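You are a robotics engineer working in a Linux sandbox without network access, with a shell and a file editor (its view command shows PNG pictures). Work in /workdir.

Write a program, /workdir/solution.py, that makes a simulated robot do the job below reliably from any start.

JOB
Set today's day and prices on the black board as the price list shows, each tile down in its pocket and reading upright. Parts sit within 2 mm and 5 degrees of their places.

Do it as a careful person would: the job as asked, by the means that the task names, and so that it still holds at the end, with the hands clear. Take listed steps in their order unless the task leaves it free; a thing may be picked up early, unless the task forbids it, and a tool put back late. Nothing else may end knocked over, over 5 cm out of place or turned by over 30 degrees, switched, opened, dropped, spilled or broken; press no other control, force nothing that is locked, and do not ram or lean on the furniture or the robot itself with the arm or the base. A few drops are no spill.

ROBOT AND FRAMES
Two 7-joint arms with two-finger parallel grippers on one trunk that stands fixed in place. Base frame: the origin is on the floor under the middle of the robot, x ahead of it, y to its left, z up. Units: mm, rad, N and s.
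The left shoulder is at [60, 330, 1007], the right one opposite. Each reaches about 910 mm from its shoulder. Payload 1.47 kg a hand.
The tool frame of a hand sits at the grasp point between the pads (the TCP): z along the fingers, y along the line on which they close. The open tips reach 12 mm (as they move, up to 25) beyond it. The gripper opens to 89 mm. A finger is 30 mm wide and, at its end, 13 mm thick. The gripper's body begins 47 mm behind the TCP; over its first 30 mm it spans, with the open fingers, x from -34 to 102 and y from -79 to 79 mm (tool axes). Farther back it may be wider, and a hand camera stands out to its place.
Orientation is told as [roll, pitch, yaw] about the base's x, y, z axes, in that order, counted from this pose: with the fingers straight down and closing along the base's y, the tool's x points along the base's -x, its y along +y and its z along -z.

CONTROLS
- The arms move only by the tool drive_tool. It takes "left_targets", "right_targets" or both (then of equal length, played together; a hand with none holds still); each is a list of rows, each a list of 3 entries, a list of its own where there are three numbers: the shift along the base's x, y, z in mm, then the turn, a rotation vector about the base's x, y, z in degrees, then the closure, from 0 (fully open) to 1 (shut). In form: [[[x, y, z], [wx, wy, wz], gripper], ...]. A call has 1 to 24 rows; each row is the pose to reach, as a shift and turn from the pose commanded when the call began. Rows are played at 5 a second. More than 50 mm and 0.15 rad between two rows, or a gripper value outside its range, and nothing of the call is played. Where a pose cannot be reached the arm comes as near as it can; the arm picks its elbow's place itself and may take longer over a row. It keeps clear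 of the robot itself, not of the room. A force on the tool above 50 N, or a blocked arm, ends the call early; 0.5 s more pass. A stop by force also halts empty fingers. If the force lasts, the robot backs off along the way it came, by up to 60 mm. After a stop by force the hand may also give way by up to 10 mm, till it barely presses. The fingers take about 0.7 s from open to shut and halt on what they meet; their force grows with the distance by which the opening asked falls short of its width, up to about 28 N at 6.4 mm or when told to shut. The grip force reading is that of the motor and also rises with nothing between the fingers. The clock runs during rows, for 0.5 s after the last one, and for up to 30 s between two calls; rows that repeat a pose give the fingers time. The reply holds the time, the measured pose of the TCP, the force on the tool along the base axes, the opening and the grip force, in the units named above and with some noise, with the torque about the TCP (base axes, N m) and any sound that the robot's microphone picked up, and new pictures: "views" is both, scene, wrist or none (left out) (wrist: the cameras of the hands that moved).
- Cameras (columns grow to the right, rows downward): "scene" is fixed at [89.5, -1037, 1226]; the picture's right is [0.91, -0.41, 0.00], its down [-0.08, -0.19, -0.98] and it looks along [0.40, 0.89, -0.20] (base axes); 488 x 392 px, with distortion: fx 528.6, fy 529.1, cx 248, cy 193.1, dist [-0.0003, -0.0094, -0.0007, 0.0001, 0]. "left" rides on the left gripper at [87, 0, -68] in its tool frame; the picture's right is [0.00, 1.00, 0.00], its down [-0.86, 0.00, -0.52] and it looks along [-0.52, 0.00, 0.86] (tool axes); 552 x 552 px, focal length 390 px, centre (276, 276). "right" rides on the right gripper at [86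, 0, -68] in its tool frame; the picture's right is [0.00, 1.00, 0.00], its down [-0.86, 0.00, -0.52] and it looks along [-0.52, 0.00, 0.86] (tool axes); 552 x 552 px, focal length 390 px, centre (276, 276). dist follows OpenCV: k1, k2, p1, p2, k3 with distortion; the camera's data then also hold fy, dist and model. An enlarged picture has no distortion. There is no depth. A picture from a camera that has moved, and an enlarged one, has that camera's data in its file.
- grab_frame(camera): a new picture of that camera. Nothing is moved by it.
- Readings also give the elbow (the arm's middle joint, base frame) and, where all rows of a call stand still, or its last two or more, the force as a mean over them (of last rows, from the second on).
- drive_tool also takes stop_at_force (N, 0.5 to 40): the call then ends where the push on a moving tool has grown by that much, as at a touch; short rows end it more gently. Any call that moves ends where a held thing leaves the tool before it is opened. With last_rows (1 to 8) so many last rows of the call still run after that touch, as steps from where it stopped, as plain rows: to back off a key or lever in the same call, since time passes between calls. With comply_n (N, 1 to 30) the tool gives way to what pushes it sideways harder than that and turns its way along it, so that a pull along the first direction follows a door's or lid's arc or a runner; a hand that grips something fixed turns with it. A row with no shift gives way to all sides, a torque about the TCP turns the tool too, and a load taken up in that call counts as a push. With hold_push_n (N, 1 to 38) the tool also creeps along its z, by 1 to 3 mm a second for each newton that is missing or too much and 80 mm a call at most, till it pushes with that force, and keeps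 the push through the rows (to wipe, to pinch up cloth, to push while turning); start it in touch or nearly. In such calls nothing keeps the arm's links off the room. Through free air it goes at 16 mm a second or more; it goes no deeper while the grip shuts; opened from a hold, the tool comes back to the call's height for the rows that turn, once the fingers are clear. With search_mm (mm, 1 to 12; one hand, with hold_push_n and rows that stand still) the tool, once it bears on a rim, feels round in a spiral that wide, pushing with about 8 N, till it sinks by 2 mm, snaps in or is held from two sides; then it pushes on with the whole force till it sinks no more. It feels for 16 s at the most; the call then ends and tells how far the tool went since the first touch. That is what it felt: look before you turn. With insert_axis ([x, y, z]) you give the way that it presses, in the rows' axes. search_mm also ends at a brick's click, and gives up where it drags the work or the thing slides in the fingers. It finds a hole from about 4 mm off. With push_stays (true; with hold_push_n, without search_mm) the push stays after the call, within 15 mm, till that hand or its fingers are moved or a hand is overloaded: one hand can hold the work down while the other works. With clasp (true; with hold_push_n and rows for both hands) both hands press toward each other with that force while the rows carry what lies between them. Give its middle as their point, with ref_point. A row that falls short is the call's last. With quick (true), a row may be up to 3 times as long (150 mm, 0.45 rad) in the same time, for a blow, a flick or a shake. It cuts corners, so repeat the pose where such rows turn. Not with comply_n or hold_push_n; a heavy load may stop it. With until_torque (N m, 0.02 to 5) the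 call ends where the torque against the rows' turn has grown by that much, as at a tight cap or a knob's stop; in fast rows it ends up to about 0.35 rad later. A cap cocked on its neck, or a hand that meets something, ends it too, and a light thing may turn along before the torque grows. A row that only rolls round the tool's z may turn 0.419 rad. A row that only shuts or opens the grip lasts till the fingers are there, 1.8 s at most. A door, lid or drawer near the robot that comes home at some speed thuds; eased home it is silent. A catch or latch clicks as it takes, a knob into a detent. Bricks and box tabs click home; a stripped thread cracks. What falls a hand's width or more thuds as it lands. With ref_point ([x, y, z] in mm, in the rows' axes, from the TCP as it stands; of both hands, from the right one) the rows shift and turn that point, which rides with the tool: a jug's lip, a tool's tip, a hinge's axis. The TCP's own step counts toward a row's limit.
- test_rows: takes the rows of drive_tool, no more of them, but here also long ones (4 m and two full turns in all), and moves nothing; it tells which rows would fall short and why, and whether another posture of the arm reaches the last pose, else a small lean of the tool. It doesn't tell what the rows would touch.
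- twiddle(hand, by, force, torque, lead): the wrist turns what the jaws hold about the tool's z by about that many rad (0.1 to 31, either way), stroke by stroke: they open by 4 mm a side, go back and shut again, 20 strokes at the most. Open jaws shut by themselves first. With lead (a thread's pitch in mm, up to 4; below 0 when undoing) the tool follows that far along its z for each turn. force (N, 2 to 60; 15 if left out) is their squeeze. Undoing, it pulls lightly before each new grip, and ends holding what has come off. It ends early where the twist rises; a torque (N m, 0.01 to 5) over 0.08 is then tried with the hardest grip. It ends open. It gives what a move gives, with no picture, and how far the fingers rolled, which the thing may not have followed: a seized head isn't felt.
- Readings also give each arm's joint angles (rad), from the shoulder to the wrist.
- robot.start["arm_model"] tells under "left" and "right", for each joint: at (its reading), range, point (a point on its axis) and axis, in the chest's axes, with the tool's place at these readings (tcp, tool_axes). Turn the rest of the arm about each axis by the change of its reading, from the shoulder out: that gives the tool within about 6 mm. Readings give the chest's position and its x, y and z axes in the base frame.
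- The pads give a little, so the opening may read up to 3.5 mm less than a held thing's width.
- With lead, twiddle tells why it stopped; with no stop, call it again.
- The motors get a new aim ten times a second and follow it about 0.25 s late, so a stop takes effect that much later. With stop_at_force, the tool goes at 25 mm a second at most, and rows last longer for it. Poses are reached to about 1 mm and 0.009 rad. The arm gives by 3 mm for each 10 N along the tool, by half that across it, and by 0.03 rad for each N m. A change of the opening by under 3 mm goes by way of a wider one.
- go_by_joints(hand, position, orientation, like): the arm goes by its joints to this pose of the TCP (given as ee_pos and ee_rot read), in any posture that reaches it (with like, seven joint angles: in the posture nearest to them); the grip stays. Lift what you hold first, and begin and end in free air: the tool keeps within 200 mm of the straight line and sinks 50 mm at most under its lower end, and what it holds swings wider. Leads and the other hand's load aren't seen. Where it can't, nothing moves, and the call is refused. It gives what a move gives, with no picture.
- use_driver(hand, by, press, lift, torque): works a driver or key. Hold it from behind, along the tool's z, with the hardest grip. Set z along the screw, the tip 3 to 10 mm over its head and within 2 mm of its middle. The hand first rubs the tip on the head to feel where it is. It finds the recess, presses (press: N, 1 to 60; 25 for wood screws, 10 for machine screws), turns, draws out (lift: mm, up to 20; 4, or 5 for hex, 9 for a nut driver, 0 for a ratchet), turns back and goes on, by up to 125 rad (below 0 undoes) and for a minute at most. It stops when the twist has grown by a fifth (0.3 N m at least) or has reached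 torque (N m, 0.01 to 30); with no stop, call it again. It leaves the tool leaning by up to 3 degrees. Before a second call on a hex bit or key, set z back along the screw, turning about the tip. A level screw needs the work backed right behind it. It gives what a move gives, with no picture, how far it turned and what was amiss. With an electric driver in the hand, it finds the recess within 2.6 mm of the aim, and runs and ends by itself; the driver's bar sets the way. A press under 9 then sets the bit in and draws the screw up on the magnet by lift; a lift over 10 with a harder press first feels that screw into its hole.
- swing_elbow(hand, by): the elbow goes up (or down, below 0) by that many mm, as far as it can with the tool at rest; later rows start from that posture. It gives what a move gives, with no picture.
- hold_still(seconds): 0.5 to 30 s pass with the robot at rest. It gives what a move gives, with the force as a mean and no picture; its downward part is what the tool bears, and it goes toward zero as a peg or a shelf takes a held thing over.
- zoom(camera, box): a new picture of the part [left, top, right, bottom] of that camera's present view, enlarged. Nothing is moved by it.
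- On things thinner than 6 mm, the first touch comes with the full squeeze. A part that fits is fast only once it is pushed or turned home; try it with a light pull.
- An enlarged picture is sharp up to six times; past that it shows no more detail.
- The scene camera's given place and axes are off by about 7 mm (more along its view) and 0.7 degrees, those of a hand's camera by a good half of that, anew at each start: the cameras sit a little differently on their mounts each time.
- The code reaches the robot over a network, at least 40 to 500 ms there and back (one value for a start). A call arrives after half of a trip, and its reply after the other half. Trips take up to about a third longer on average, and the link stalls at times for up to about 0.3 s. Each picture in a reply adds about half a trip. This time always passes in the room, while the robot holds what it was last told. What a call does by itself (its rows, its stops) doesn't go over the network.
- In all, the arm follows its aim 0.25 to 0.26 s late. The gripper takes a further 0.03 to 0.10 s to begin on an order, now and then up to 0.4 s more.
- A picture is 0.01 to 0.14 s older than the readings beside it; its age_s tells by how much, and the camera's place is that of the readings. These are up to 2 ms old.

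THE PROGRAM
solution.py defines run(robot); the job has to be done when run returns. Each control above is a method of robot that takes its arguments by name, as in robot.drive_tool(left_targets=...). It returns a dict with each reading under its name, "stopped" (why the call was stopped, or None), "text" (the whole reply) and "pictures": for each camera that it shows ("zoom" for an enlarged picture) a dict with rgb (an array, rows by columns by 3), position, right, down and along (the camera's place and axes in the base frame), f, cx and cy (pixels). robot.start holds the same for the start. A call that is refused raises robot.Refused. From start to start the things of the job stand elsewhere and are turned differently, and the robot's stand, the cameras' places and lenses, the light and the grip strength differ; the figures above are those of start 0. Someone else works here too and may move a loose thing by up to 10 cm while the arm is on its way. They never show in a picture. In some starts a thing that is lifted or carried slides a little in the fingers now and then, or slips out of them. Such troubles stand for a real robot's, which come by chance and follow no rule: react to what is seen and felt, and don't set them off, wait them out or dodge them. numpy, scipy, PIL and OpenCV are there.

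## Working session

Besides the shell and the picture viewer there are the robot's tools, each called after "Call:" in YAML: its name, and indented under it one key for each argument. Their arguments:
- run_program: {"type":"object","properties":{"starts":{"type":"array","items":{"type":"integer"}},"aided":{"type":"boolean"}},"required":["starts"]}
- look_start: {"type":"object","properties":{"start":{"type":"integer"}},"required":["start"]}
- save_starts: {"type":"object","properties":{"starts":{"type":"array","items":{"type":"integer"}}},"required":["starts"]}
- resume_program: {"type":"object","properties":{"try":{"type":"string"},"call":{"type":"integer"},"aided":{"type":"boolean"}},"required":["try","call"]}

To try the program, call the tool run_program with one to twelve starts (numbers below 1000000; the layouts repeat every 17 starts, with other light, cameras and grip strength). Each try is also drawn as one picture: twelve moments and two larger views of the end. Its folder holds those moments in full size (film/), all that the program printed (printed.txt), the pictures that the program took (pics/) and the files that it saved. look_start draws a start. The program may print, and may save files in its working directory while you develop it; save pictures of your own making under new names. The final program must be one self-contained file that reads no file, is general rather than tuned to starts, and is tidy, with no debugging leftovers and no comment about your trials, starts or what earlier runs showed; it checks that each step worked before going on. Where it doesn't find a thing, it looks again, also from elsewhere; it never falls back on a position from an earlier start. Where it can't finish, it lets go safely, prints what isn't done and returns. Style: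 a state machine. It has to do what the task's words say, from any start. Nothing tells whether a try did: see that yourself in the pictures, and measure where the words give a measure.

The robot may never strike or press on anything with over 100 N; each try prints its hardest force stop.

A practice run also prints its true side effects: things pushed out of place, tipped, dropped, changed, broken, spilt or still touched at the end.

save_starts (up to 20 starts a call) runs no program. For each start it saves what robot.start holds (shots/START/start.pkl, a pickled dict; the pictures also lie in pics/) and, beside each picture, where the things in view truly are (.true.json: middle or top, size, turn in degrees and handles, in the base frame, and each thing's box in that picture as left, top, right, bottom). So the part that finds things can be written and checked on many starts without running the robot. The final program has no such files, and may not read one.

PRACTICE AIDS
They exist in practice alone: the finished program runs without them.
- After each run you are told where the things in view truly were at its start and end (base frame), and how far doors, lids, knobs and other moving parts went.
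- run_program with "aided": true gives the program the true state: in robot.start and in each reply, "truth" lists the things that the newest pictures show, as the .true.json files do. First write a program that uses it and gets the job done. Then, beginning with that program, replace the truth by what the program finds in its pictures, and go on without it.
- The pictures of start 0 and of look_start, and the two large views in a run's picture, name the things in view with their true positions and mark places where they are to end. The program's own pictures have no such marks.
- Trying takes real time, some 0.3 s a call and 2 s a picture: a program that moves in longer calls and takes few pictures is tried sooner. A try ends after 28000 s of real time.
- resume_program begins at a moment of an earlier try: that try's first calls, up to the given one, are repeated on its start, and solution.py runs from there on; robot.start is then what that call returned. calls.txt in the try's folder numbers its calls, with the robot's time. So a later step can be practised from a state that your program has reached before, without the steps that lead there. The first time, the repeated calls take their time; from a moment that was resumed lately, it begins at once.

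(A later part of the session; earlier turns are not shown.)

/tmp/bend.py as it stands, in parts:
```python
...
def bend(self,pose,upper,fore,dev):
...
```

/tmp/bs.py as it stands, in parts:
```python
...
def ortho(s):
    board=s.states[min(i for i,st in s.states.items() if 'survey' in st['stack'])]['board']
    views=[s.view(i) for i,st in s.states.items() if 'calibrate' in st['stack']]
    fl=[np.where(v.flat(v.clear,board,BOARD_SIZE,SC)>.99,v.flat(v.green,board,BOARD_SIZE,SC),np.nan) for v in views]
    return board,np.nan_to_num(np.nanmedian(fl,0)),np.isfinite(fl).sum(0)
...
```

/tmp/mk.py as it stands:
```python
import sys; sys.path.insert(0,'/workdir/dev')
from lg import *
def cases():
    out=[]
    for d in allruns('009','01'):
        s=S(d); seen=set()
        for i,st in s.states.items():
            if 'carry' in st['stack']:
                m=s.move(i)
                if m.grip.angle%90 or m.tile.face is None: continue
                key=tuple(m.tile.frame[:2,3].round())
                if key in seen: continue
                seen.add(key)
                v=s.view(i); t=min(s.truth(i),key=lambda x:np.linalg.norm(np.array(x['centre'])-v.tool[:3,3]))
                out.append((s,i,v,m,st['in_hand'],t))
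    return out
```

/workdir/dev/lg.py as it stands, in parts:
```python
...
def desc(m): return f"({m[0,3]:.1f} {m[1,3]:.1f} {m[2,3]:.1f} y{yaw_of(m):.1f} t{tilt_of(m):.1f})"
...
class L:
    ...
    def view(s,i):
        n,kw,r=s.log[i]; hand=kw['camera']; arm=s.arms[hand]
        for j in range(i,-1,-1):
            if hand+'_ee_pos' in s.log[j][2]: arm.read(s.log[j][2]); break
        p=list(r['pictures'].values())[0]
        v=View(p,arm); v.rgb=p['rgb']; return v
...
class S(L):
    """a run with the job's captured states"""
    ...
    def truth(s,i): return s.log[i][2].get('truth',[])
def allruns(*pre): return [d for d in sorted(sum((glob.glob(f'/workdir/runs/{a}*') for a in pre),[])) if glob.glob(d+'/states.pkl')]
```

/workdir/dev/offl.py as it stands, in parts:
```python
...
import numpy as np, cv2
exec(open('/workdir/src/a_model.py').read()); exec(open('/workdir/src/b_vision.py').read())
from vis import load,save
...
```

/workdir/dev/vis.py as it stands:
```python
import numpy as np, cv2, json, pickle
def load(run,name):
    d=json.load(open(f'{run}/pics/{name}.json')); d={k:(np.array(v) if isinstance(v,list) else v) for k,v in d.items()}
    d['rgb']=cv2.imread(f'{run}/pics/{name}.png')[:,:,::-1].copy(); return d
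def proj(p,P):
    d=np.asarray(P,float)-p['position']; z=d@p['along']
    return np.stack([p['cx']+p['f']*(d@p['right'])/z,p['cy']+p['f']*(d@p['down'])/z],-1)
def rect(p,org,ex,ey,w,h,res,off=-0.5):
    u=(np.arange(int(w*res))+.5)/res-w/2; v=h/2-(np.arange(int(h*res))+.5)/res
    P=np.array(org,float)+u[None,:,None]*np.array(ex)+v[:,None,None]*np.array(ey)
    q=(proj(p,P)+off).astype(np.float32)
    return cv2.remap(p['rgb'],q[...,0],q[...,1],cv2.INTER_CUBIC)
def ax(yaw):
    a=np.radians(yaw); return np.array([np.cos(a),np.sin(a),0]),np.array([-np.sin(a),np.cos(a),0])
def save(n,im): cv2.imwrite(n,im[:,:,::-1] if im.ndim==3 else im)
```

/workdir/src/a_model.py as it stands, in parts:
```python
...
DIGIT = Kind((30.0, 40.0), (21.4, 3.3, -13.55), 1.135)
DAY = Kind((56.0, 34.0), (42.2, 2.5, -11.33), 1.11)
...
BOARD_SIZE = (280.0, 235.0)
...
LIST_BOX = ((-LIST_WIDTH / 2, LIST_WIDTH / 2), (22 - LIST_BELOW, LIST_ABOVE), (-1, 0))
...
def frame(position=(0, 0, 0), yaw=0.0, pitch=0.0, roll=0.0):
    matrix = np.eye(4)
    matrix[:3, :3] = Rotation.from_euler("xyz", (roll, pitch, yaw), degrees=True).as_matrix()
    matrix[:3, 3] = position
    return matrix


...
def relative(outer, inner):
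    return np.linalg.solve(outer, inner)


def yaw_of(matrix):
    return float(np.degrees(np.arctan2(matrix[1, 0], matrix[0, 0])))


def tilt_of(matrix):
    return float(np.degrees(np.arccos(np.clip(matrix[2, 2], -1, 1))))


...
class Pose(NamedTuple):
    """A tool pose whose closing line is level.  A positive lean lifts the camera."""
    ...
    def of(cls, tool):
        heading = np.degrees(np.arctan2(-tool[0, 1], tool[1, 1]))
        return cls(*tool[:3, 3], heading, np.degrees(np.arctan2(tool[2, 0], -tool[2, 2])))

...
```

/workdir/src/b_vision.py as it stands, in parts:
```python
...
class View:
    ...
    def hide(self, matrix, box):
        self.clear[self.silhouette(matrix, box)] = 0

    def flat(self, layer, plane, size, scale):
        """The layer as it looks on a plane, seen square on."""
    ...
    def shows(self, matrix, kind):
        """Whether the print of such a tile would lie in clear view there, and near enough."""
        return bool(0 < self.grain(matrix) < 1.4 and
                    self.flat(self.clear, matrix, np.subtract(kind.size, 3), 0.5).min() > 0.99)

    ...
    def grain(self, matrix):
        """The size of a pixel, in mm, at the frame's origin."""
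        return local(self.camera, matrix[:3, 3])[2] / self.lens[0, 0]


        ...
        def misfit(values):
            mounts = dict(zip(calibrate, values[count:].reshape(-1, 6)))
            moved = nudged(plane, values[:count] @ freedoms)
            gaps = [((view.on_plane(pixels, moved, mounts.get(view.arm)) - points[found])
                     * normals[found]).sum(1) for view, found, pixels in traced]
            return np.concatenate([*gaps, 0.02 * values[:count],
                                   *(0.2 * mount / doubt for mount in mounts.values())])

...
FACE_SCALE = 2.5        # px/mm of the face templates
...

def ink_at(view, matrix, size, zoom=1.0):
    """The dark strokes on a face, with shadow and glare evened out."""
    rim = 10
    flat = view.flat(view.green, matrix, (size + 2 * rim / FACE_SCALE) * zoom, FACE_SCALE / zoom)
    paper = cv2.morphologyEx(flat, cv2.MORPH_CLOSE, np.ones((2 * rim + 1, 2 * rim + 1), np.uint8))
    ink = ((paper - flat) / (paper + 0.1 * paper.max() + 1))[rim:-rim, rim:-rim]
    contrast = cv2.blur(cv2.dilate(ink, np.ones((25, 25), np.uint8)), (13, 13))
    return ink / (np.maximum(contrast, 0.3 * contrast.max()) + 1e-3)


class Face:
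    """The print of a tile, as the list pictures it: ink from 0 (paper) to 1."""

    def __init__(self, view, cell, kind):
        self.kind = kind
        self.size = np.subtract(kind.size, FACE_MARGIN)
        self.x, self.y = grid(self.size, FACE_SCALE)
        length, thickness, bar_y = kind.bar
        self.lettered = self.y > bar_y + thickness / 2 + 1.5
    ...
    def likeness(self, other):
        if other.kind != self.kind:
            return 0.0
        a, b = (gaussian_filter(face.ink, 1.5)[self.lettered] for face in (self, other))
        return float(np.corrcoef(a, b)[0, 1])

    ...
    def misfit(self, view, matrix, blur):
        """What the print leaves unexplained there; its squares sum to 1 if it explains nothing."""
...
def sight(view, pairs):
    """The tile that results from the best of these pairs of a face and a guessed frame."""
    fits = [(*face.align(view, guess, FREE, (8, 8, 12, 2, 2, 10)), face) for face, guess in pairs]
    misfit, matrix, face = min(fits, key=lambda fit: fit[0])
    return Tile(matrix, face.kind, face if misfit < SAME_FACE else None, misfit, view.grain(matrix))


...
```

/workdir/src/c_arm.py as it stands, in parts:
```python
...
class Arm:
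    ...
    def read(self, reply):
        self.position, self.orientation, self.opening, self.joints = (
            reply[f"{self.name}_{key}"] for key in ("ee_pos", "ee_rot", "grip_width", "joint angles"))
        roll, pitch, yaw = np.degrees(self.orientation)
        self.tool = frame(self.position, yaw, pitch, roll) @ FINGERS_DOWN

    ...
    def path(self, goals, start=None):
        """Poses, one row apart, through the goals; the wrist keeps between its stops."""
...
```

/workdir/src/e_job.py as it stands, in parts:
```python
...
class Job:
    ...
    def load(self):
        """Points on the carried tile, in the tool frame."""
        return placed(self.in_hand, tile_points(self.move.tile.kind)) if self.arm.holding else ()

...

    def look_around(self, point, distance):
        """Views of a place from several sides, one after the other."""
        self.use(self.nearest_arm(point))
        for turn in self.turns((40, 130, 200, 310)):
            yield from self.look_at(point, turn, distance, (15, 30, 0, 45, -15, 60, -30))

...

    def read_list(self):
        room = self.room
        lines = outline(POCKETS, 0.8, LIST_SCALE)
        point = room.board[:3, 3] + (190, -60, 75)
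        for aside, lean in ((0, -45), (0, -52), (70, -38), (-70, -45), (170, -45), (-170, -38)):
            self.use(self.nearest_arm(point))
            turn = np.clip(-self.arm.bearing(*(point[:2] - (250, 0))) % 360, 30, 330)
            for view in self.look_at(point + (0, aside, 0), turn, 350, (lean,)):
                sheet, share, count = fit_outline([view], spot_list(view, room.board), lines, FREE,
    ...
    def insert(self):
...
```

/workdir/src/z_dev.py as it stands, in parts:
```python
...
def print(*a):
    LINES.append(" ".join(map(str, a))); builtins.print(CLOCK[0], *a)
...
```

```bash
cd /workdir; cp -r src dev/src_v1; cat /tmp/ih2.py; cat /tmp/bs.py; cat /tmp/ih.py | head -50; sed -n 1,60p runs/012_start16/dbg.txt | cut -c1-220
```

```text
exec(open('/tmp/mk.py').read())
C=cases(); print(len(C))
def centre(M): return placed(M,(0,0,-9))
def report(name,f):
    E=[];Ms=[]
    for s,i,v,m,ih,t in C:
        mis,M=f(v,m,ih); dz=s.states[i]['board'][2,3]-859
        e=centre(M)-np.array(t['centre'])-(0,0,dz); h=np.radians(Pose.of(v.tool).heading)
        E.append([e[0]*np.cos(h)+e[1]*np.sin(h),-e[0]*np.sin(h)+e[1]*np.cos(h),e[2],tilt_of(M)-t['tilt']]); Ms.append(mis)
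    E=np.array(E); Ms=np.array(Ms)
    print(f"{name:22s} mean",E.mean(0),"rms",np.sqrt((E**2).mean(0)),"max",abs(E).max(0),"mis",np.percentile(Ms,(50,90,100)))
    return E
def FR(ih):
    R=ih[:3,:3]; return np.array([[*R[0],0,0,0],[*R[2],0,0,0],[*R[1],0,0,0],[0,0,0,*R[1]]])
def staged(doubts,pitch):
    def f(v,m,ih):
        fr=FR(ih); face=m.tile.face
        mis,M=face.align(v,v.tool@ih,fr[1:3],(8,1),(2.5,1.4))
        if pitch: mis,M=face.align(v,M,fr,(*doubts,1,pitch),(1.0,0.6))
        else: mis,M=face.align(v,M,fr[:3],(*doubts,1),(1.0,0.6))
        return mis,v.tool@between_pads(relative(v.tool,M),m.grip)
    return f
if __name__=='__main__':
    E0=report('prior',lambda v,m,ih:(0,v.tool@ih))
    report('z only',lambda v,m,ih:m.tile.face.align(v,v.tool@ih,FR(ih)[1:3],(8,1),(2.5,1.4,.6)))
    report('x only',lambda v,m,ih:m.tile.face.align(v,v.tool@ih,FR(ih)[[0,2]],(8,1),(2.5,1.4,.6)))
    for d in((8,8),(1,8),(.5,8),(.25,8)):
        for p in(0,1,4): report(f'staged {d} {p}',staged(d,p))
import sys,warnings; sys.path.insert(0,'/workdir/dev')
from lg import *
warnings.simplefilter('ignore')
SC=2.0
def ortho(s):
    board=s.states[min(i for i,st in s.states.items() if 'survey' in st['stack'])]['board']
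    views=[s.view(i) for i,st in s.states.items() if 'calibrate' in st['stack']]
    fl=[np.where(v.flat(v.clear,board,BOARD_SIZE,SC)>.99,v.flat(v.green,board,BOARD_SIZE,SC),np.nan) for v in views]
    return board,np.nan_to_num(np.nanmedian(fl,0)),np.isfinite(fl).sum(0)
if __name__=='__main__':
    ims=[]
    for r in('009','010_start2','011_start9'):
        s=S(r); b,o,n=ortho(s); ims.append(np.vstack([o,n*25]))
    save('/tmp/a.png',np.hstack(ims).clip(0,255).astype(np.uint8))
import sys; sys.path.insert(0,'/workdir/dev')
from lg import *
ims=[]
for d in allruns('009','01'):
    s=S(d)
    for i,st in s.states.items():
        if 'carry' in st['stack']:
            m=s.move(i)
            if m.grip.angle%90 or m.tile.face is None: continue
            v=s.view(i); t=min(s.truth(i),key=lambda x:np.linalg.norm(np.array(x['centre'])-v.tool[:3,3]))
            ih=st['in_hand']; R=ih[:3,:3]
            fr=np.array([[*R[0],0,0,0],[*R[2],0,0,0],[0,0,0,*R[1]],[*R[1],0,0,0]])
            mis,M=m.tile.face.align(v,v.tool@ih,fr,(8,8,15,1),(2.5,1.4,.6))
            if mis>0.1:
                a=v.flat(v.rgb,M,(64,48),2.5); ink=ink_at(v,M,m.tile.face.size); b=np.zeros_like(a); h,w=ink.shape
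                b[60-h//2:60-h//2+h,80-w//2:80-w//2+w]=np.clip(ink*255,0,255)[...,None]
                im=np.vstack([a,b]); cv2.putText(im,f"{s.name[9:]}:{i} a{m.grip.angle} l{m.grip.lean} {mis:.2f}",(0,130),0,.4,(255,255,0),1); ims.append(im)
print(len(ims)); ims=ims[:40]
while len(ims)%10: ims.append(ims[0]*0)
save('/tmp/a.png',np.vstack([np.hstack(ims[k:k+10]) for k in range(0,len(ims),10)]))
[0 t0 cpu1] FIND_BOARD
[0 t0 cpu3] READ_LIST
[3 t9 cpu5] list (854.9 -23.8 966.9 y-89.0 t60.2) 1.00 200
[4 t9 cpu5] wanted [0, 1, 2, 3, 4, 5, 6, 4, 3, 2]
[4 t9 cpu5] CALIBRATE
[10 t21 cpu5] untwist [1.171, 0.159, -0.593, 2.271, 0.597, 0.052, -0.487] low 90 high 196
[11 t23 cpu5]      to [0.75, 0.127, -0.208, 2.3, 0.243, 0.023, -0.202]
[16 t34 cpu5] untwist [0.468, -0.429, -0.744, 2.018, -0.286, 1.459, -2.279] low 232 high 366
[17 t36 cpu5]      to [-0.229, -0.307, -0.194, 2.035, -0.058, 1.407, -2.492]
[27 t56 cpu10] calibrated on 10 share 0.96 (611.6 35.5 859.2 y-85.7 t0.0) [[3.93, -1.19, -12.34, 0.22, 0.21, 0.17], [-1.6, -3.59, 1.95, 0.09, -0.58, -0.1]]
[27 t56 cpu10] SURVEY
[27 t56 cpu10] untwist [0.911, 0.698, -0.592, 1.189, 0.377, 1.361, 2.416] low 103 high 154
[28 t62 cpu10]      to [0.661, 0.634, -0.183, 1.199, 0.108, 1.321, 2.553]
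[36 t81 cpu11] tray 0.45 (642.0 326.6 852.2 y90.0 t0.0)
[36 t81 cpu12] tray 0.38 (645.3 323.7 852.2 y90.0 t0.0)
[36 t81 cpu12] tray 0.41 (645.2 324.9 852.2 y90.0 t0.0)
[37 t88 cpu14] untwist [0.567, -0.497, -0.792, 2.033, -0.349, 1.473, 2.899] low 224 high 400
[38 t90 cpu14]      to [-0.438, -0.312, -0.012, 2.047, -0.007, 1.403, 2.583]
[45 t101 cpu15] tray 0.43 (642.0 -298.3 852.2 y90.0 t0.0)
[45 t101 cpu16] tray 0.38 (645.1 -292.8 852.2 y90.0 t0.0)
[45 t101 cpu17] tray 0.46 (643.2 -295.6 852.2 y90.0 t0.0)
[45 t101 cpu19]    tile None (564.3 251.5 862.2 y-5.9 t0.0) misfit 0.219 grain 0.84
[45 t101 cpu19]    tile 0 (489.6 352.0 858.2 y89.4 t0.0) misfit 0.020 grain 0.98
[45 t101 cpu19]    tile 6 (625.9 251.4 862.2 y-77.8 t0.0) misfit 0.008 grain 0.96
[45 t101 cpu19]    tile 3 (583.1 350.7 862.2 y128.6 t0.0) misfit 0.010 grain 0.97
[45 t101 cpu19]    tile None (717.0 283.2 862.2 y-74.7 t0.0) misfit 0.367 grain 0.99
[45 t101 cpu19]    tile 1 (674.0 531.6 858.2 y-75.2 t0.0) misfit 0.018 grain 0.97
[45 t101 cpu19]    tile 4 (814.5 416.0 858.2 y45.5 t0.0) misfit 0.014 grain 0.96
[45 t101 cpu19]    tile None (569.8 -296.1 862.2 y-79.1 t0.0) misfit 0.496 grain 0.98
[45 t101 cpu19]    tile 5 (486.1 -150.6 858.2 y-167.2 t0.0) misfit 0.007 grain 0.91
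[45 t101 cpu19]    tile None (639.7 -340.4 862.2 y-80.0 t0.0) misfit 0.172 grain 0.97
[45 t101 cpu19]    tile 3 (550.0 -146.9 858.2 y95.4 t0.0) misfit 0.012 grain 0.98
[45 t101 cpu19]    tile 2 (643.4 -284.1 862.2 y158.8 t0.0) misfit 0.010 grain 0.94
[45 t101 cpu19]    tile 2 (729.5 -372.0 862.2 y97.4 t0.0) misfit 0.008 grain 0.94
[45 t101 cpu19]    tile 4 (740.5 -234.1 862.2 y87.8 t0.0) misfit 0.009 grain 0.94
[45 t101 cpu19]    tray (645.2 324.9 852.2 y90.0 t0.0)
[45 t101 cpu19]    tray (643.2 -295.6 852.2 y90.0 t0.0)
[45 t101 cpu19] PLAN
[45 t101 cpu26] try right a270 lean 0 depth 8.5 slack 12.0 tile 2 (643.4 -284.1 862.2 y158.8 t0.0) -> pocket 2 (644.3 -7.1 870.2 y-85.7 t0.0) routes 1 1
[46 t101 cpu26] APPROACH
[48 t118 cpu27] close (644.2 -283.5 862.2 y158.4 t0.0) misfit 0.010 was (643.4 -284.1 862.2 y158.8 t0.0)
[48 t118 cpu27] GRASP
[51 t127 cpu27] CARRY
[53 t131 cpu27] in hand misfit 0.013 change [ 1.62 -1.54  0.24] pitch 0.2
[53 t131 cpu27] board share 0.82 n 81 shift [-1.18 -0.3 ]
[53 t131 cpu27] INSERT
[54 t135 cpu27] lowered touched True underside 0.2 off [0.02 0.32]
[55 t138 cpu27] searched underside -6.8 off [ 0.02 -1.38]
[55 t138 cpu27] RELEASE
[58 t141 cpu27] released seen True (0.3 -0.1 0.0 y-0.5 t0.0) misfit 0.014
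[58 t141 cpu27] PLAN
[58 t141 cpu32] untwist [0.065, 0.922, 0.892, 1.011, -0.677, 1.463, 0.716] low 85 high 107
[59 t148 cpu32]      to [0.517, 0.756, -0.016, 1.042, 0.009, 1.337, 0.431]
[59 t148 cpu32] try right a0 lean 0 depth 8.5 slack 12.0 tile 3 (550.0 -146.9 858.2 y95.4 t0.0) -> pocket 3 (647.8 -54.0 870.2 y-85.7 t0.0) routes 1 1
[60 t148 cpu32] APPROACH
[62 t152 cpu32] close (550.6 -146.9 858.2 y95.3 t0.0) misfit 0.006 was (550.0 -146.9 858.2 y95.4 t0.0)
[62 t152 cpu32] GRASP
[65 t160 cpu32] CARRY
[68 t167 cpu33] in hand misfit 0.143 change [ 2.63 -0.36 -0.56] pitch 0.7
[68 t167 cpu33] board share 0.96 n 97 shift [-0.17 -0.04]
```

View /workdir/start0/pics/000_scene.png

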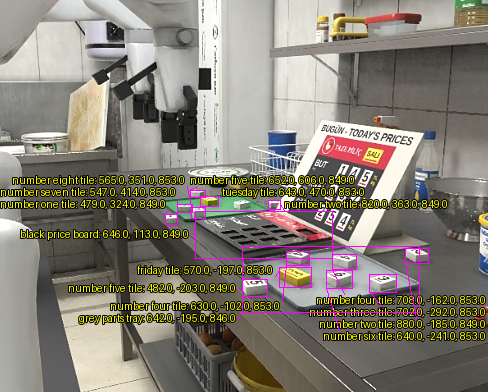

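```bash
cd /workdir; cat > /tmp/rows.py <<'E'
exec(open('/tmp/bs.py').read().replace("__name__=='__main__'","0"))
ims=[]
for r in('009','011_start9','012_start13','012_start16'):
    s=S(r); b,o,n=ortho(s); i=[i for i in s.states if 'read_list' in s.states[i]['stack']][0]; v=s.view(i)
    sheet=s.states[max(s.states)]['sheet']
    a=v.flat(v.rgb,sheet,np.multiply(BOARD_SIZE,1.05),1.2/1.05); o=cv2.resize(o,a.shape[1::-1])
    ims.append(np.vstack([a,np.dstack([o]*3)]))
save('/tmp/a.png',np.hstack(ims).clip(0,255).astype(np.uint8))
E
python3 /tmp/rows.py
```

```text
(no output)
```

View /tmp/a.png

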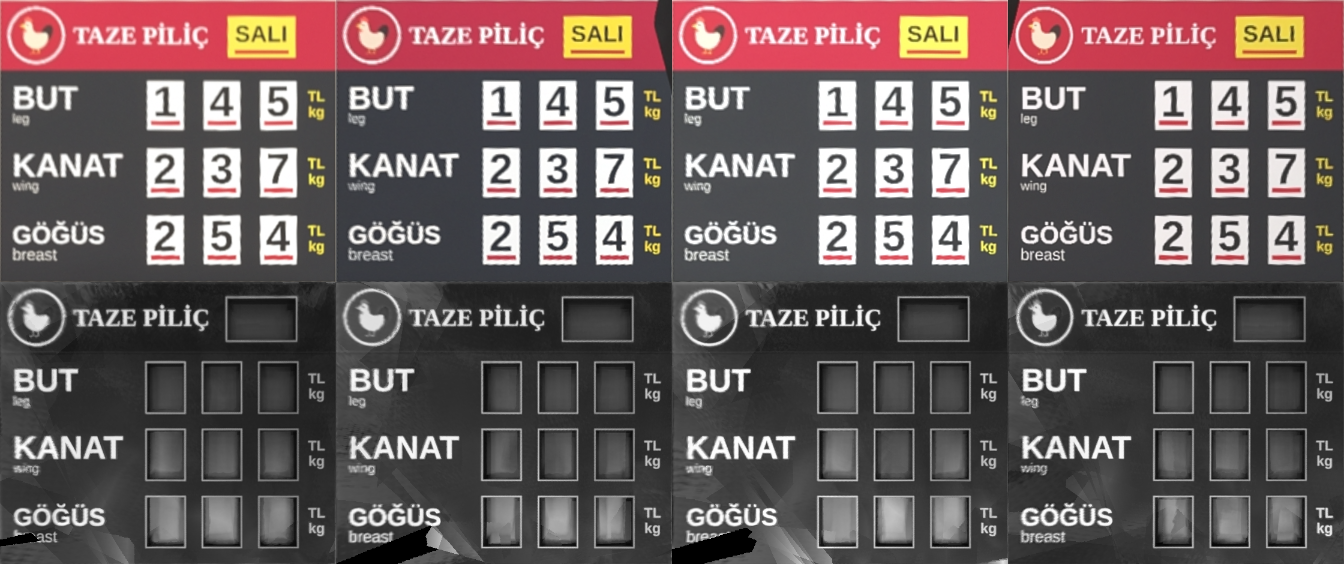

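```bash
cd /workdir; cat > /tmp/st.py <<'E'
import sys,glob,pickle,re,collections
C=collections.Counter(); T=collections.Counter(); ex={}
for d in sorted(glob.glob('/workdir/runs/009*')+glob.glob('/workdir/runs/01*')):
    log=pickle.load(open(d+'/log.pkl','rb'))
    for i,(n,kw,r) in enumerate(log[1:]):
        k=(n,'search' if 'search_mm' in kw else 'saf' if 'stop_at_force' in kw else '',re.sub(r'-?\d+\.?\d*','#',str(r.get('stopped'))))
        C[k]+=1
        for l in r['text'].split('\n'):
            l=re.sub(r'-?\d+\.?\d*','#',l)
            if not re.match(r'(left|right)_|time|chest',l): T[(n,l[:260])]+=1
for k,v in C.most_common(): print(v,k)
print()
for k,v in T.most_common(40): print(v,k)
print(list(log[5][2].keys()))
E
python3 /tmp/st.py; cat /tmp/mk.py
```

```text
1838 ('drive_tool', '', 'None')
898 ('grab_frame', '', 'None')
259 ('drive_tool', 'saf', 'None')
196 ('test_rows', '', 'None')
116 ('go_by_joints', '', 'None')
65 ('drive_tool', 'saf', "stopped in row # (left hand): the force on the tool changed by as much as was asked; the commanded pose now lies on the row's line, as far along as the tool got")
59 ('drive_tool', 'saf', "stopped in row # (right hand): the force on the tool changed by as much as was asked; the commanded pose now lies on the row's line, as far along as the tool got")
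26 ('drive_tool', 'search', 'stopped in row # (left hand): it sank and bears again, or is held from two sides; the commanded pose is now the measured one')
23 ('drive_tool', 'search', 'stopped in row # (right hand): it sank and bears again, or is held from two sides; the commanded pose is now the measured one')
17 ('zoom', '', 'None')
10 ('drive_tool', 'search', 'None')
1 ('drive_tool', 'saf', 'stopped in row # (right hand): the held thing left the tool; the commanded pose is now the measured one')

1267 ('drive_tool', "left joints allow a turn about the tool's z of: [#, #]")
1014 ('drive_tool', "right joints allow a turn about the tool's z of: [#, #]")
898 ('grab_frame', 'taken')
194 ('test_rows', 'every row is in reach')
65 ('drive_tool', "stopped in row # (left hand): the force on the tool changed by as much as was asked; the commanded pose now lies on the row's line, as far along as the tool got")
59 ('drive_tool', "stopped in row # (right hand): the force on the tool changed by as much as was asked; the commanded pose now lies on the row's line, as far along as the tool got")
30 ('drive_tool', 'the left tool went since the first touch: [#, #, #]')
29 ('drive_tool', 'the right tool went since the first touch: [#, #, #]')
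26 ('drive_tool', 'stopped in row # (left hand): it sank and bears again, or is held from two sides; the commanded pose is now the measured one')
25 ('drive_tool', 'right hand out of reach, approached as far as the arm can: row # (row #: the arm is stretched; short by # mm and # rad)')
23 ('drive_tool', 'stopped in row # (right hand): it sank and bears again, or is held from two sides; the commanded pose is now the measured one')
23 ('drive_tool', 'right hand out of reach, approached as far as the arm can: row # (row #: joint # at its end (# is at the shoulder); short by # mm and # rad)')
17 ('zoom', '# times; it has an f, cx and cy of its own')
1 ('test_rows', 'right hand would fall short: row #, #, #, #, #, #, # (row #: the arm is stretched; short by # mm and # rad; another posture of the arm reaches the last pose)')
1 ('test_rows', 'right hand would fall short: row #, #, # (row #: the arm is stretched; short by # mm and # rad; another posture of the arm reaches the last pose)')
1 ('drive_tool', 'stopped in row # (right hand): the held thing left the tool; the commanded pose is now the measured one')
['stopped', 'text', 'time', 'left_ee_pos', 'left_ee_rot', 'left_ft_force', 'left_mean force', 'left_torque', 'left_grip_width', 'left_grasp_force', 'left_joint angles', 'left_elbow', 'right_ee_pos', 'right_ee_rot', 'right_ft_force', 'right_mean force', 'right_torque', 'right_grip_width', 'right_grasp_force', 'right_joint angles', 'right_elbow', "right joints allow a turn about the tool's z of", 'chest position', 'chest axes', 'truth', 'pictures']
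import sys; sys.path.insert(0,'/workdir/dev')
from lg import *
def cases():
    out=[]
    for d in allruns('009','01'):
        s=S(d); seen=set()
        for i,st in s.states.items():
            if 'carry' in st['stack']:
                m=s.move(i)
                if m.grip.angle%90 or m.tile.face is None: continue
                key=tuple(m.tile.frame[:2,3].round())
                if key in seen: continue
                seen.add(key)
                v=s.view(i); t=min(s.truth(i),key=lambda x:np.linalg.norm(np.array(x['centre'])-v.tool[:3,3]))
                out.append((s,i,v,m,st['in_hand'],t))
    return out
```

```bash
cd /workdir; python3 - <<'E'
import re
p='src/b_vision.py'; s=open(p).read()
old=s[s.index('    rim = 10\n    flat = view.flat(view.green'):s.index('    contrast = cv2.blur(')]
new='''    flat = view.flat(view.green, matrix, size * zoom, FACE_SCALE / zoom)
    paper = cv2.morphologyEx(np.pad(flat, 20, "edge"), cv2.MORPH_CLOSE,
                             np.ones((21, 21), np.uint8))[20:-20, 20:-20]
    ink = (paper - flat) / (paper + 0.1 * paper.max() + 1)
'''
open(p,'w').write(s.replace(old,new))
E
cat > dev/recog.py <<'E'
"""misfits of right and wrong faces on true tiles in logged pictures"""
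import sys; sys.path.insert(0,'/workdir/dev')
from lg import *
import lg
NAMES=['tuesday','one','four','five','two','three','seven','two','five','four']
rows=[]
for d in allruns(*sys.argv[2:])[int(sys.argv[1])::2]:
    s=S(d)
    for i,st in s.states.items():
        what=[x for x in st['stack'] if x in('release','approach','survey','verify','inspect','look_around')]
        if not what: continue
        if what[0] in('release','approach') and i%3: continue
        v=s.view(i); v.hide(st['sheet'],LIST_BOX); dz=st['board'][2,3]-859
        for t in s.truth(i):
            if 'tile' not in t['name'] or t['tilt']>3: continue
            nm=t['name'].replace('number ','').replace(' tile','').split()[0]
            kind=DAY if 'day' in nm else DIGIT
            if 'yaw' not in t and 'turn' not in t: print(t); raise SystemExit
            M=frame(np.add(t['centre'],(0,0,9+dz)),t.get('yaw',t.get('turn')))
            rows.append((s,i,v,nm,kind,M,t))
            break
        break
    break
print(rows[0][-1], desc(st['board']), [x for x in s.truth(i) if 'board' in x['name']])
E
python3 dev/recog.py 0 009
```

```text
{'name': 'tuesday tile', 'centre': [643.0, 470.0, 853.0], 'size': [56.0, 34.0, 18.0], 'yaw': -84.0, 'tilt': 0, 'foot_top_z': [844.0, 862.0]} (645.7 113.3 859.4 y-87.4 t0.0) [{'name': 'black price board', 'centre': [646.0, 113.0, 849.0], 'size': [280.0, 235.0, 19.0], 'yaw': -87.0, 'tilt': 0, 'foot_top_z': [840.0, 859.0]}]
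```

```bash
cd /workdir; cat > dev/recog.py <<'E'
"""misfits of right and wrong faces on true tiles in logged pictures"""
import sys; sys.path.insert(0,'/workdir/dev')
from lg import *
import lg
if sys.argv[1]=='old':
    src=open('/workdir/dev/src_v1/b_vision.py').read(); exec(src[src.index('def ink_at'):src.index('class Face')],lg.__dict__)
NAMES=['tuesday','one','four','five','two','three','seven']
rows=[]
for d in allruns('009','01'):
    s=S(d); faces=list(dict.fromkeys(s.wanted)); assert len(faces)==7
    like=max(a.likeness(b) for a in faces for b in faces if a is not b)
    for i,st in s.states.items():
        what=[x for x in st['stack'] if x in('release','approach','survey','verify','inspect','look_around')]
        if not what: continue
        if what[0] in('release','approach') and i%5: continue
        v=s.view(i); v.hide(st['sheet'],LIST_BOX); dz=st['board'][2,3]-859
        for t in s.truth(i):
            if 'tile' not in t['name'] or t['tilt']>3: continue
            nm=t['name'].replace('number ','').split()[0]
            kind=DAY if 'day' in nm else DIGIT
            M=frame(np.add(t['centre'],(0,0,9+dz)),t['yaw'])
            if not v.shows(M,kind): continue
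            F=M@frame((0,2*kind.bar[2],0),180)
            right=sight(v,[(faces[NAMES.index(nm)],M)]) if nm in NAMES else None
            pairs=[(f,g) for f in faces if f.kind==kind for g in (M,F) if not(nm in NAMES and f is faces[NAMES.index(nm)] and g is M)]
            pairs.sort(key=lambda pair: np.square(pair[0].misfit(v, pair[1], 1.6)).sum())
            wrong=sight(v,pairs[:3])
            e=relative(M,right.frame) if right else np.eye(4)
            rows.append((s.name,i,what[0],nm,v.grain(M),right.misfit if right else np.nan,wrong.misfit,*e[:3,3],yaw_of(e),tilt_of(e)))
    print(s.name,round(like,2),end='; ',flush=True)
pickle.dump(rows,open(f'/tmp/recog_{sys.argv[1]}.pkl','wb'))
E
(time python3 dev/recog.py old) > /tmp/o.txt 2>&1 & (time python3 dev/recog.py new) 2>&1 | tail -5; wait; tail -5 /tmp/o.txt
cat > /tmp/rr.py <<'E'
import pickle,numpy as np,sys
np.set_printoptions(suppress=True,precision=3,linewidth=200)
for w in sys.argv[1:]:
    rows=pickle.load(open(f'/tmp/recog_{w}.pkl','rb')); A=np.array([r[4:] for r in rows]); ok=np.isfinite(A[:,1])
    print(w,len(A),'right pct',np.percentile(A[ok,1],(50,80,90,95,98)),'share<.08',(A[ok,1]<.08).mean(),'<.1',(A[ok,1]<.1).mean())
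    print('  wrong',np.sort(A[:,2])[:12]); print('  ',[(r[3],round(r[4],2),round(r[6],3)) for r in sorted(rows,key=lambda r:r[6])[:8]])
    g=ok&(A[:,1]<.08)
    for lo,hi in((0,.6),(.6,.8),(.8,1.4)):
        k=g&(A[:,0]>lo)&(A[:,0]<=hi); print('  grain',lo,hi,k.sum(),'rms',np.sqrt((A[k,3:]**2).mean(0)),'max',abs(A[k,3:]).max(0))
E
python3 /tmp/rr.py old new
```

```text
009_start0 0.74; 010_start1 0.77; 010_start2 0.76; 010_start3 0.75; 010_start4 0.76; 011_start10 0.75; 011_start5 0.74; 011_start6 0.75; 011_start7 0.77; 011_start8 0.75; 011_start9 0.75; 012_start11 0.75; 012_start12 0.75; 012_start13 0.75; 012_start14 0.75; 012_start15 0.75; 012_start16 0.76; 
real	2m38.642s
user	2m36.031s
sys	0m0.883s
009_start0 0.74; 010_start1 0.74; 010_start2 0.74; 010_start3 0.74; 010_start4 0.74; 011_start10 0.74; 011_start5 0.74; 011_start6 0.74; 011_start7 0.74; 011_start8 0.74; 011_start9 0.74; 012_start11 0.74; 012_start12 0.74; 012_start13 0.74; 012_start14 0.74; 012_start15 0.74; 012_start16 0.74; 
real	2m37.057s
user	2m33.388s
sys	0m0.962s
old 1091 right pct [0.008 0.014 0.025 0.2   0.566] share<.08 0.9284890426758939 <.1 0.9307958477508651
  wrong [0.141 0.147 0.153 0.154 0.155 0.155 0.155 0.156 0.157 0.157 0.157 0.158]
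   [('six', np.float64(0.93), 0.141), ('six', np.float64(0.95), 0.147), ('six', np.float64(0.39), 0.153), ('six', np.float64(0.86), 0.154), ('six', np.float64(0.56), 0.155), ('six', np.float64(0.95), 0.155), ('six', np.float64(0.84), 0.155), ('six', np.float64(0.93), 0.156)]
  grain 0 0.6 356 rms [0.833 0.797 0.835 0.447 1.335] max [2.872 3.467 2.997 1.527 4.84 ]
  grain 0.6 0.8 55 rms [0.756 1.03  1.23  0.44  1.203] max [1.659 3.824 5.6   1.126 3.599]
  grain 0.8 1.4 394 rms [1.076 1.378 2.337 0.447 1.743] max [3.554 6.583 8.473 1.379 4.544]
new 1091 right pct [0.007 0.013 0.024 0.197 0.535] share<.08 0.9284890426758939 <.1 0.9319492502883506
  wrong [0.137 0.143 0.143 0.146 0.15  0.151 0.152 0.153 0.153 0.154 0.154 0.154]
   [('six', np.float64(0.93), 0.137), ('six', np.float64(0.96), 0.143), ('six', np.float64(0.95), 0.143), ('six', np.float64(0.95), 0.146), ('six', np.float64(0.39), 0.15), ('six', np.float64(0.85), 0.151), ('six', np.float64(0.56), 0.152), ('six', np.float64(0.94), 0.153)]
  grain 0 0.6 356 rms [0.827 0.81  0.857 0.445 1.385] max [2.916 3.594 3.018 1.541 5.163]
  grain 0.6 0.8 55 rms [0.745 1.008 1.219 0.438 1.22 ] max [1.619 3.769 5.635 1.126 3.648]
  grain 0.8 1.4 394 rms [1.071 1.403 2.376 0.451 1.758] max [3.531 6.658 8.613 1.493 4.716]
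```

```bash
cd /workdir; python3 /tmp/se.py | cut -c1-170 | awk '{ if ($0 !~ /sank/ || NR%6==0) print }'; cat > /tmp/se2.py <<'E'
import sys,glob,pickle; sys.path.insert(0,'/workdir/dev')
from lg import *
for d in allruns('009','01'):
    log=pickle.load(open(d+'/log.pkl','rb'))
    for i,(n,kw,r) in enumerate(log):
        if 'search_mm' in kw and not r['stopped']:
            h='left' if 'left_targets' in kw else 'right'; p=lambda j:np.array(log[j][2][h+'_ee_pos'])
            print(d[14:],i,[l for l in r['text'].split('\n') if 'first touch' in l], 'F',r[h+'_ft_force'],'| next',p(i+1)-p(i),log[i+1][2][h+'_ft_force'],log[i+1][2][h+'_grip_width'],'| then',p(i+2)-p(i+1))
E
python3 /tmp/se2.py
```

```text
010_start3 54 -1.7 18s moved [-0.8 -0.2 -5.5] next err [-0.1 -1.7 -3. ] [-1.0, -0.1, 6.2] 
010_start3 165 -3.3 18s moved [ 0.7 -0.1 -5. ] next err [ 1.   2.  -3.2] [-0.8, -0.5, 6.2] 
010_start3 192 -0.4 3s moved [-0.6 -0.3 -5.7] next err [0.1 0.  0. ] [0.3, 0.1, 0.3] : it sank and bears again, or is
010_start4 189 -2.4 12s moved [ 1.5  0.6 -4.3] next err [ 0.6 -0.3 -0.8] [-1.2, 0.1, 1.5] : it sank and bears again, or is
011_start10 132 -5.0 18s moved [ 0.3 -1.2 -0.5] next err [0.  0.1 0.1] [6.0, 9.3, 3.9] 
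011_start5 109 0.6 3s moved [ 1.4  0.2 -6.6] next err [0.1 0.  0. ] [0.8, 0.0, 0.1] : it sank and bears again, or is
011_start6 82 -1.9 18s moved [-1.5  0.4 -4.8] next err [-2.5 -1.6 -3.9] [0.7, 1.5, 6.7] 
011_start7 55 -1.0 18s moved [-1.5 -0.2 -5.2] next err [-2.  -2.4 -4.9] [2.6, 2.8, 5.6] 
012_start11 55 0.8 5s moved [-0.1  3.3 -6.5] next err [0.1 0.  0. ] [-1.3, -0.4, 1.4]  it sank and bears again, or i
012_start13 70 -0.6 18s moved [-1.5  0.8 -5.3] next err [-1.9  0.  -3.3] [1.5, 1.0, 5.1] 
012_start13 151 -3.1 18s moved [-1.1 -0.3 -4.6] next err [ 0.9 -2.4 -2.4] [0.1, 2.4, 2.2] 
012_start14 84 -4.6 17s moved [-2.7  0.2 -0.1] next err [-3.6   7.6  -5.01] [-1.9, -9.4, 6.5] 
012_start14 89 1.2 4s moved [ 0.   0.2 -6.1] next err [-0.7  -0.9   0.11] [-0.8, 1.2, 0.4]  it sank and bears again, or i
012_start15 128 -1.7 16s moved [-1.8  1.1 -5.5] next err [-0.2  0.3  0. ] [1.3, 0.4, 0.9]  it sank and bears again, or i
012_start16 70 -0.6 18s moved [-1.4 -0.7 -5.8] next err [ 2.   0.2 -2.7] [-9.9, -4.3, 7.9] 
012_start16 111 -0.4 18s moved [-1.3  0.1 -5.4] next err [-0.3  4.4 -3.5] [1.6, -5.2, 5.6] 
010_start3 54 ['the right tool went since the first touch: [-1.2, -0.1, 0.0]'] F [-1.0, -0.1, 6.2] | next [-0.1 -1.7 -3. ] [0.3, 0.7, 3.0] 34.0 | then [ 0.7  0.  49.2]
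010_start3 165 ['the left tool went since the first touch: [1.1, -0.4, -0.1]'] F [-0.8, -0.5, 6.2] | next [ 1.   2.  -3.2] [-0.3, -2.3, 2.3] 33.8 | then [-0.1  0.1 49.7]
011_start10 132 ['the right tool went since the first touch: [0.0, -1.0, -0.2]'] F [6.0, 9.3, 3.9] | next [0.  0.1 0.1] [0.0, -0.5, -0.6] 44.1 | then [ 0.5 -8.6 45.2]
011_start6 82 ['the left tool went since the first touch: [-1.6, 0.7, 0.3]'] F [0.7, 1.5, 6.7] | next [-2.5 -1.6 -3.9] [1.0, 0.5, -0.1] 32.7 | then [ 0.3  0.4 50.7]
011_start7 55 ['the right tool went since the first touch: [-1.6, 0.0, 0.1]'] F [2.6, 2.8, 5.6] | next [-2.  -2.4 -4.9] [0.5, 0.2, 0.4] 43.8 | then [ 0.8  0.1 49.9]
012_start13 70 ['the left tool went since the first touch: [-1.9, 0.9, 0.1]'] F [1.5, 1.0, 5.1] | next [-1.9  0.  -3.3] [1.1, 0.2, 2.8] 44.3 | then [ 0.3 -0.2 49.5]
012_start13 151 ['the right tool went since the first touch: [-1.1, 0.0, 0.0]'] F [0.1, 2.4, 2.2] | next [ 0.9 -2.4 -2.4] [1.8, 2.7, 2.5] 34.5 | then [ 0.1  0.  49.8]
012_start14 84 ['the right tool went since the first touch: [-2.8, 0.2, 0.0]'] F [-1.9, -9.4, 6.5] | next [-3.6  7.6 23.7] [-0.9, -0.4, 0.4] 40.1 | then [ 7.1 -8.   6.3]
012_start16 70 ['the right tool went since the first touch: [-1.1, 0.2, -0.2]'] F [-9.9, -4.3, 7.9] | next [ 2.   0.2 -2.7] [-2.2, -0.7, 3.0] 44.4 | then [ 1.3  0.4 47.5]
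012_start16 111 ['the left tool went since the first touch: [-1.7, -0.1, -0.1]'] F [1.6, -5.2, 5.6] | next [-0.3  4.4 -3.5] [1.3, -1.6, 2.4] 44.1 | then [ 0.2  1.2 48.6]
```

```bash
cd /workdir; cat runs/009*/printed.txt runs/01*/printed.txt runs/01*/dbg.txt 2>/dev/null | grep "board share" | awk '{print $6,$8,$10,$11,$12}' | sort -n | head -16 | tr '\n' ';'; echo; cat runs/009*/printed.txt runs/01*/printed.txt runs/01*/dbg.txt 2>/dev/null | grep -c "seen False"
cat > /tmp/b2.py <<'E'
exec(open('/tmp/bend.py').read().split('R=[]')[0])
import collections
out=collections.defaultdict(list)
for d in allruns('009','01'):
    s=S(d)
    for i,st in s.states.items():
        if s.log[i][0]=='zoom': continue
        v=s.view(i); w=[x for x in st['stack'] if x in('read_list','calibrate','survey','verify','inspect','carry','approach','release')]
        out[w[0] if w else '?'].append(round(bend(v.arm,Pose.of(v.tool),297.7,351.1,np.radians(12.76))[0]))
for k,v in out.items(): print(k,sorted(v)[:17])
E
python3 /tmp/b2.py
```

```text
0.00 0 [ 0. -0.];0.00 0 [-0. 0.] ;0.00 0 [-0. 0.] ;0.00 0 [-0. 0.] ;0.00 0 [-0. 0.] ;0.00 0 [-0. 0.] ;0.50 6 [-0.2 -0.22] ;0.50 8 [-0.4 0.36] ;0.64 30 [ 0.12 -0.05];0.66 23 [-0.48 -0.39] ;0.67 42 [ 0.72 -0.03];0.67 6 [-0.05 0.08] ;0.67 6 [0. 0.03] ;0.68 40 [ 0.02 -1.43];0.68 50 [ 0.53 -0.37];0.69 11 [ 0.17 -0.4;
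0
read_list [25, 25, 27, 27, 27, 27, 28, 28, 29, 29, 29, 30, 30, 30, 30, 30, 32]
calibrate [-2, -2, 0, 0, 1, 1, 1, 1, 1, 2, 2, 2, 2, 2, 2, 2, 3]
survey [43, 43, 43, 43, 43, 43, 43, 43, 44, 44, 44, 44, 44, 45, 45, 46, 46]
approach [-11, 1, 4, 11, 11, 13, 17, 18, 20, 21, 21, 23, 23, 24, 25, 25, 27]
carry [-3, -1, 0, 14, 30, 32, 34, 34, 38, 38, 38, 39, 39, 40, 40, 42, 42]
release [-60, 2, 4, 17, 23, 35, 37, 37, 40, 40, 42, 42, 42, 43, 44, 44, 45]
inspect [52, 54, 58, 62, 63, 81, 83, 86, 87, 89, 91, 97, 99]
verify [48, 48, 49, 53, 54, 54, 58, 63, 68, 75, 76, 76, 76, 77, 77, 78, 84]
```

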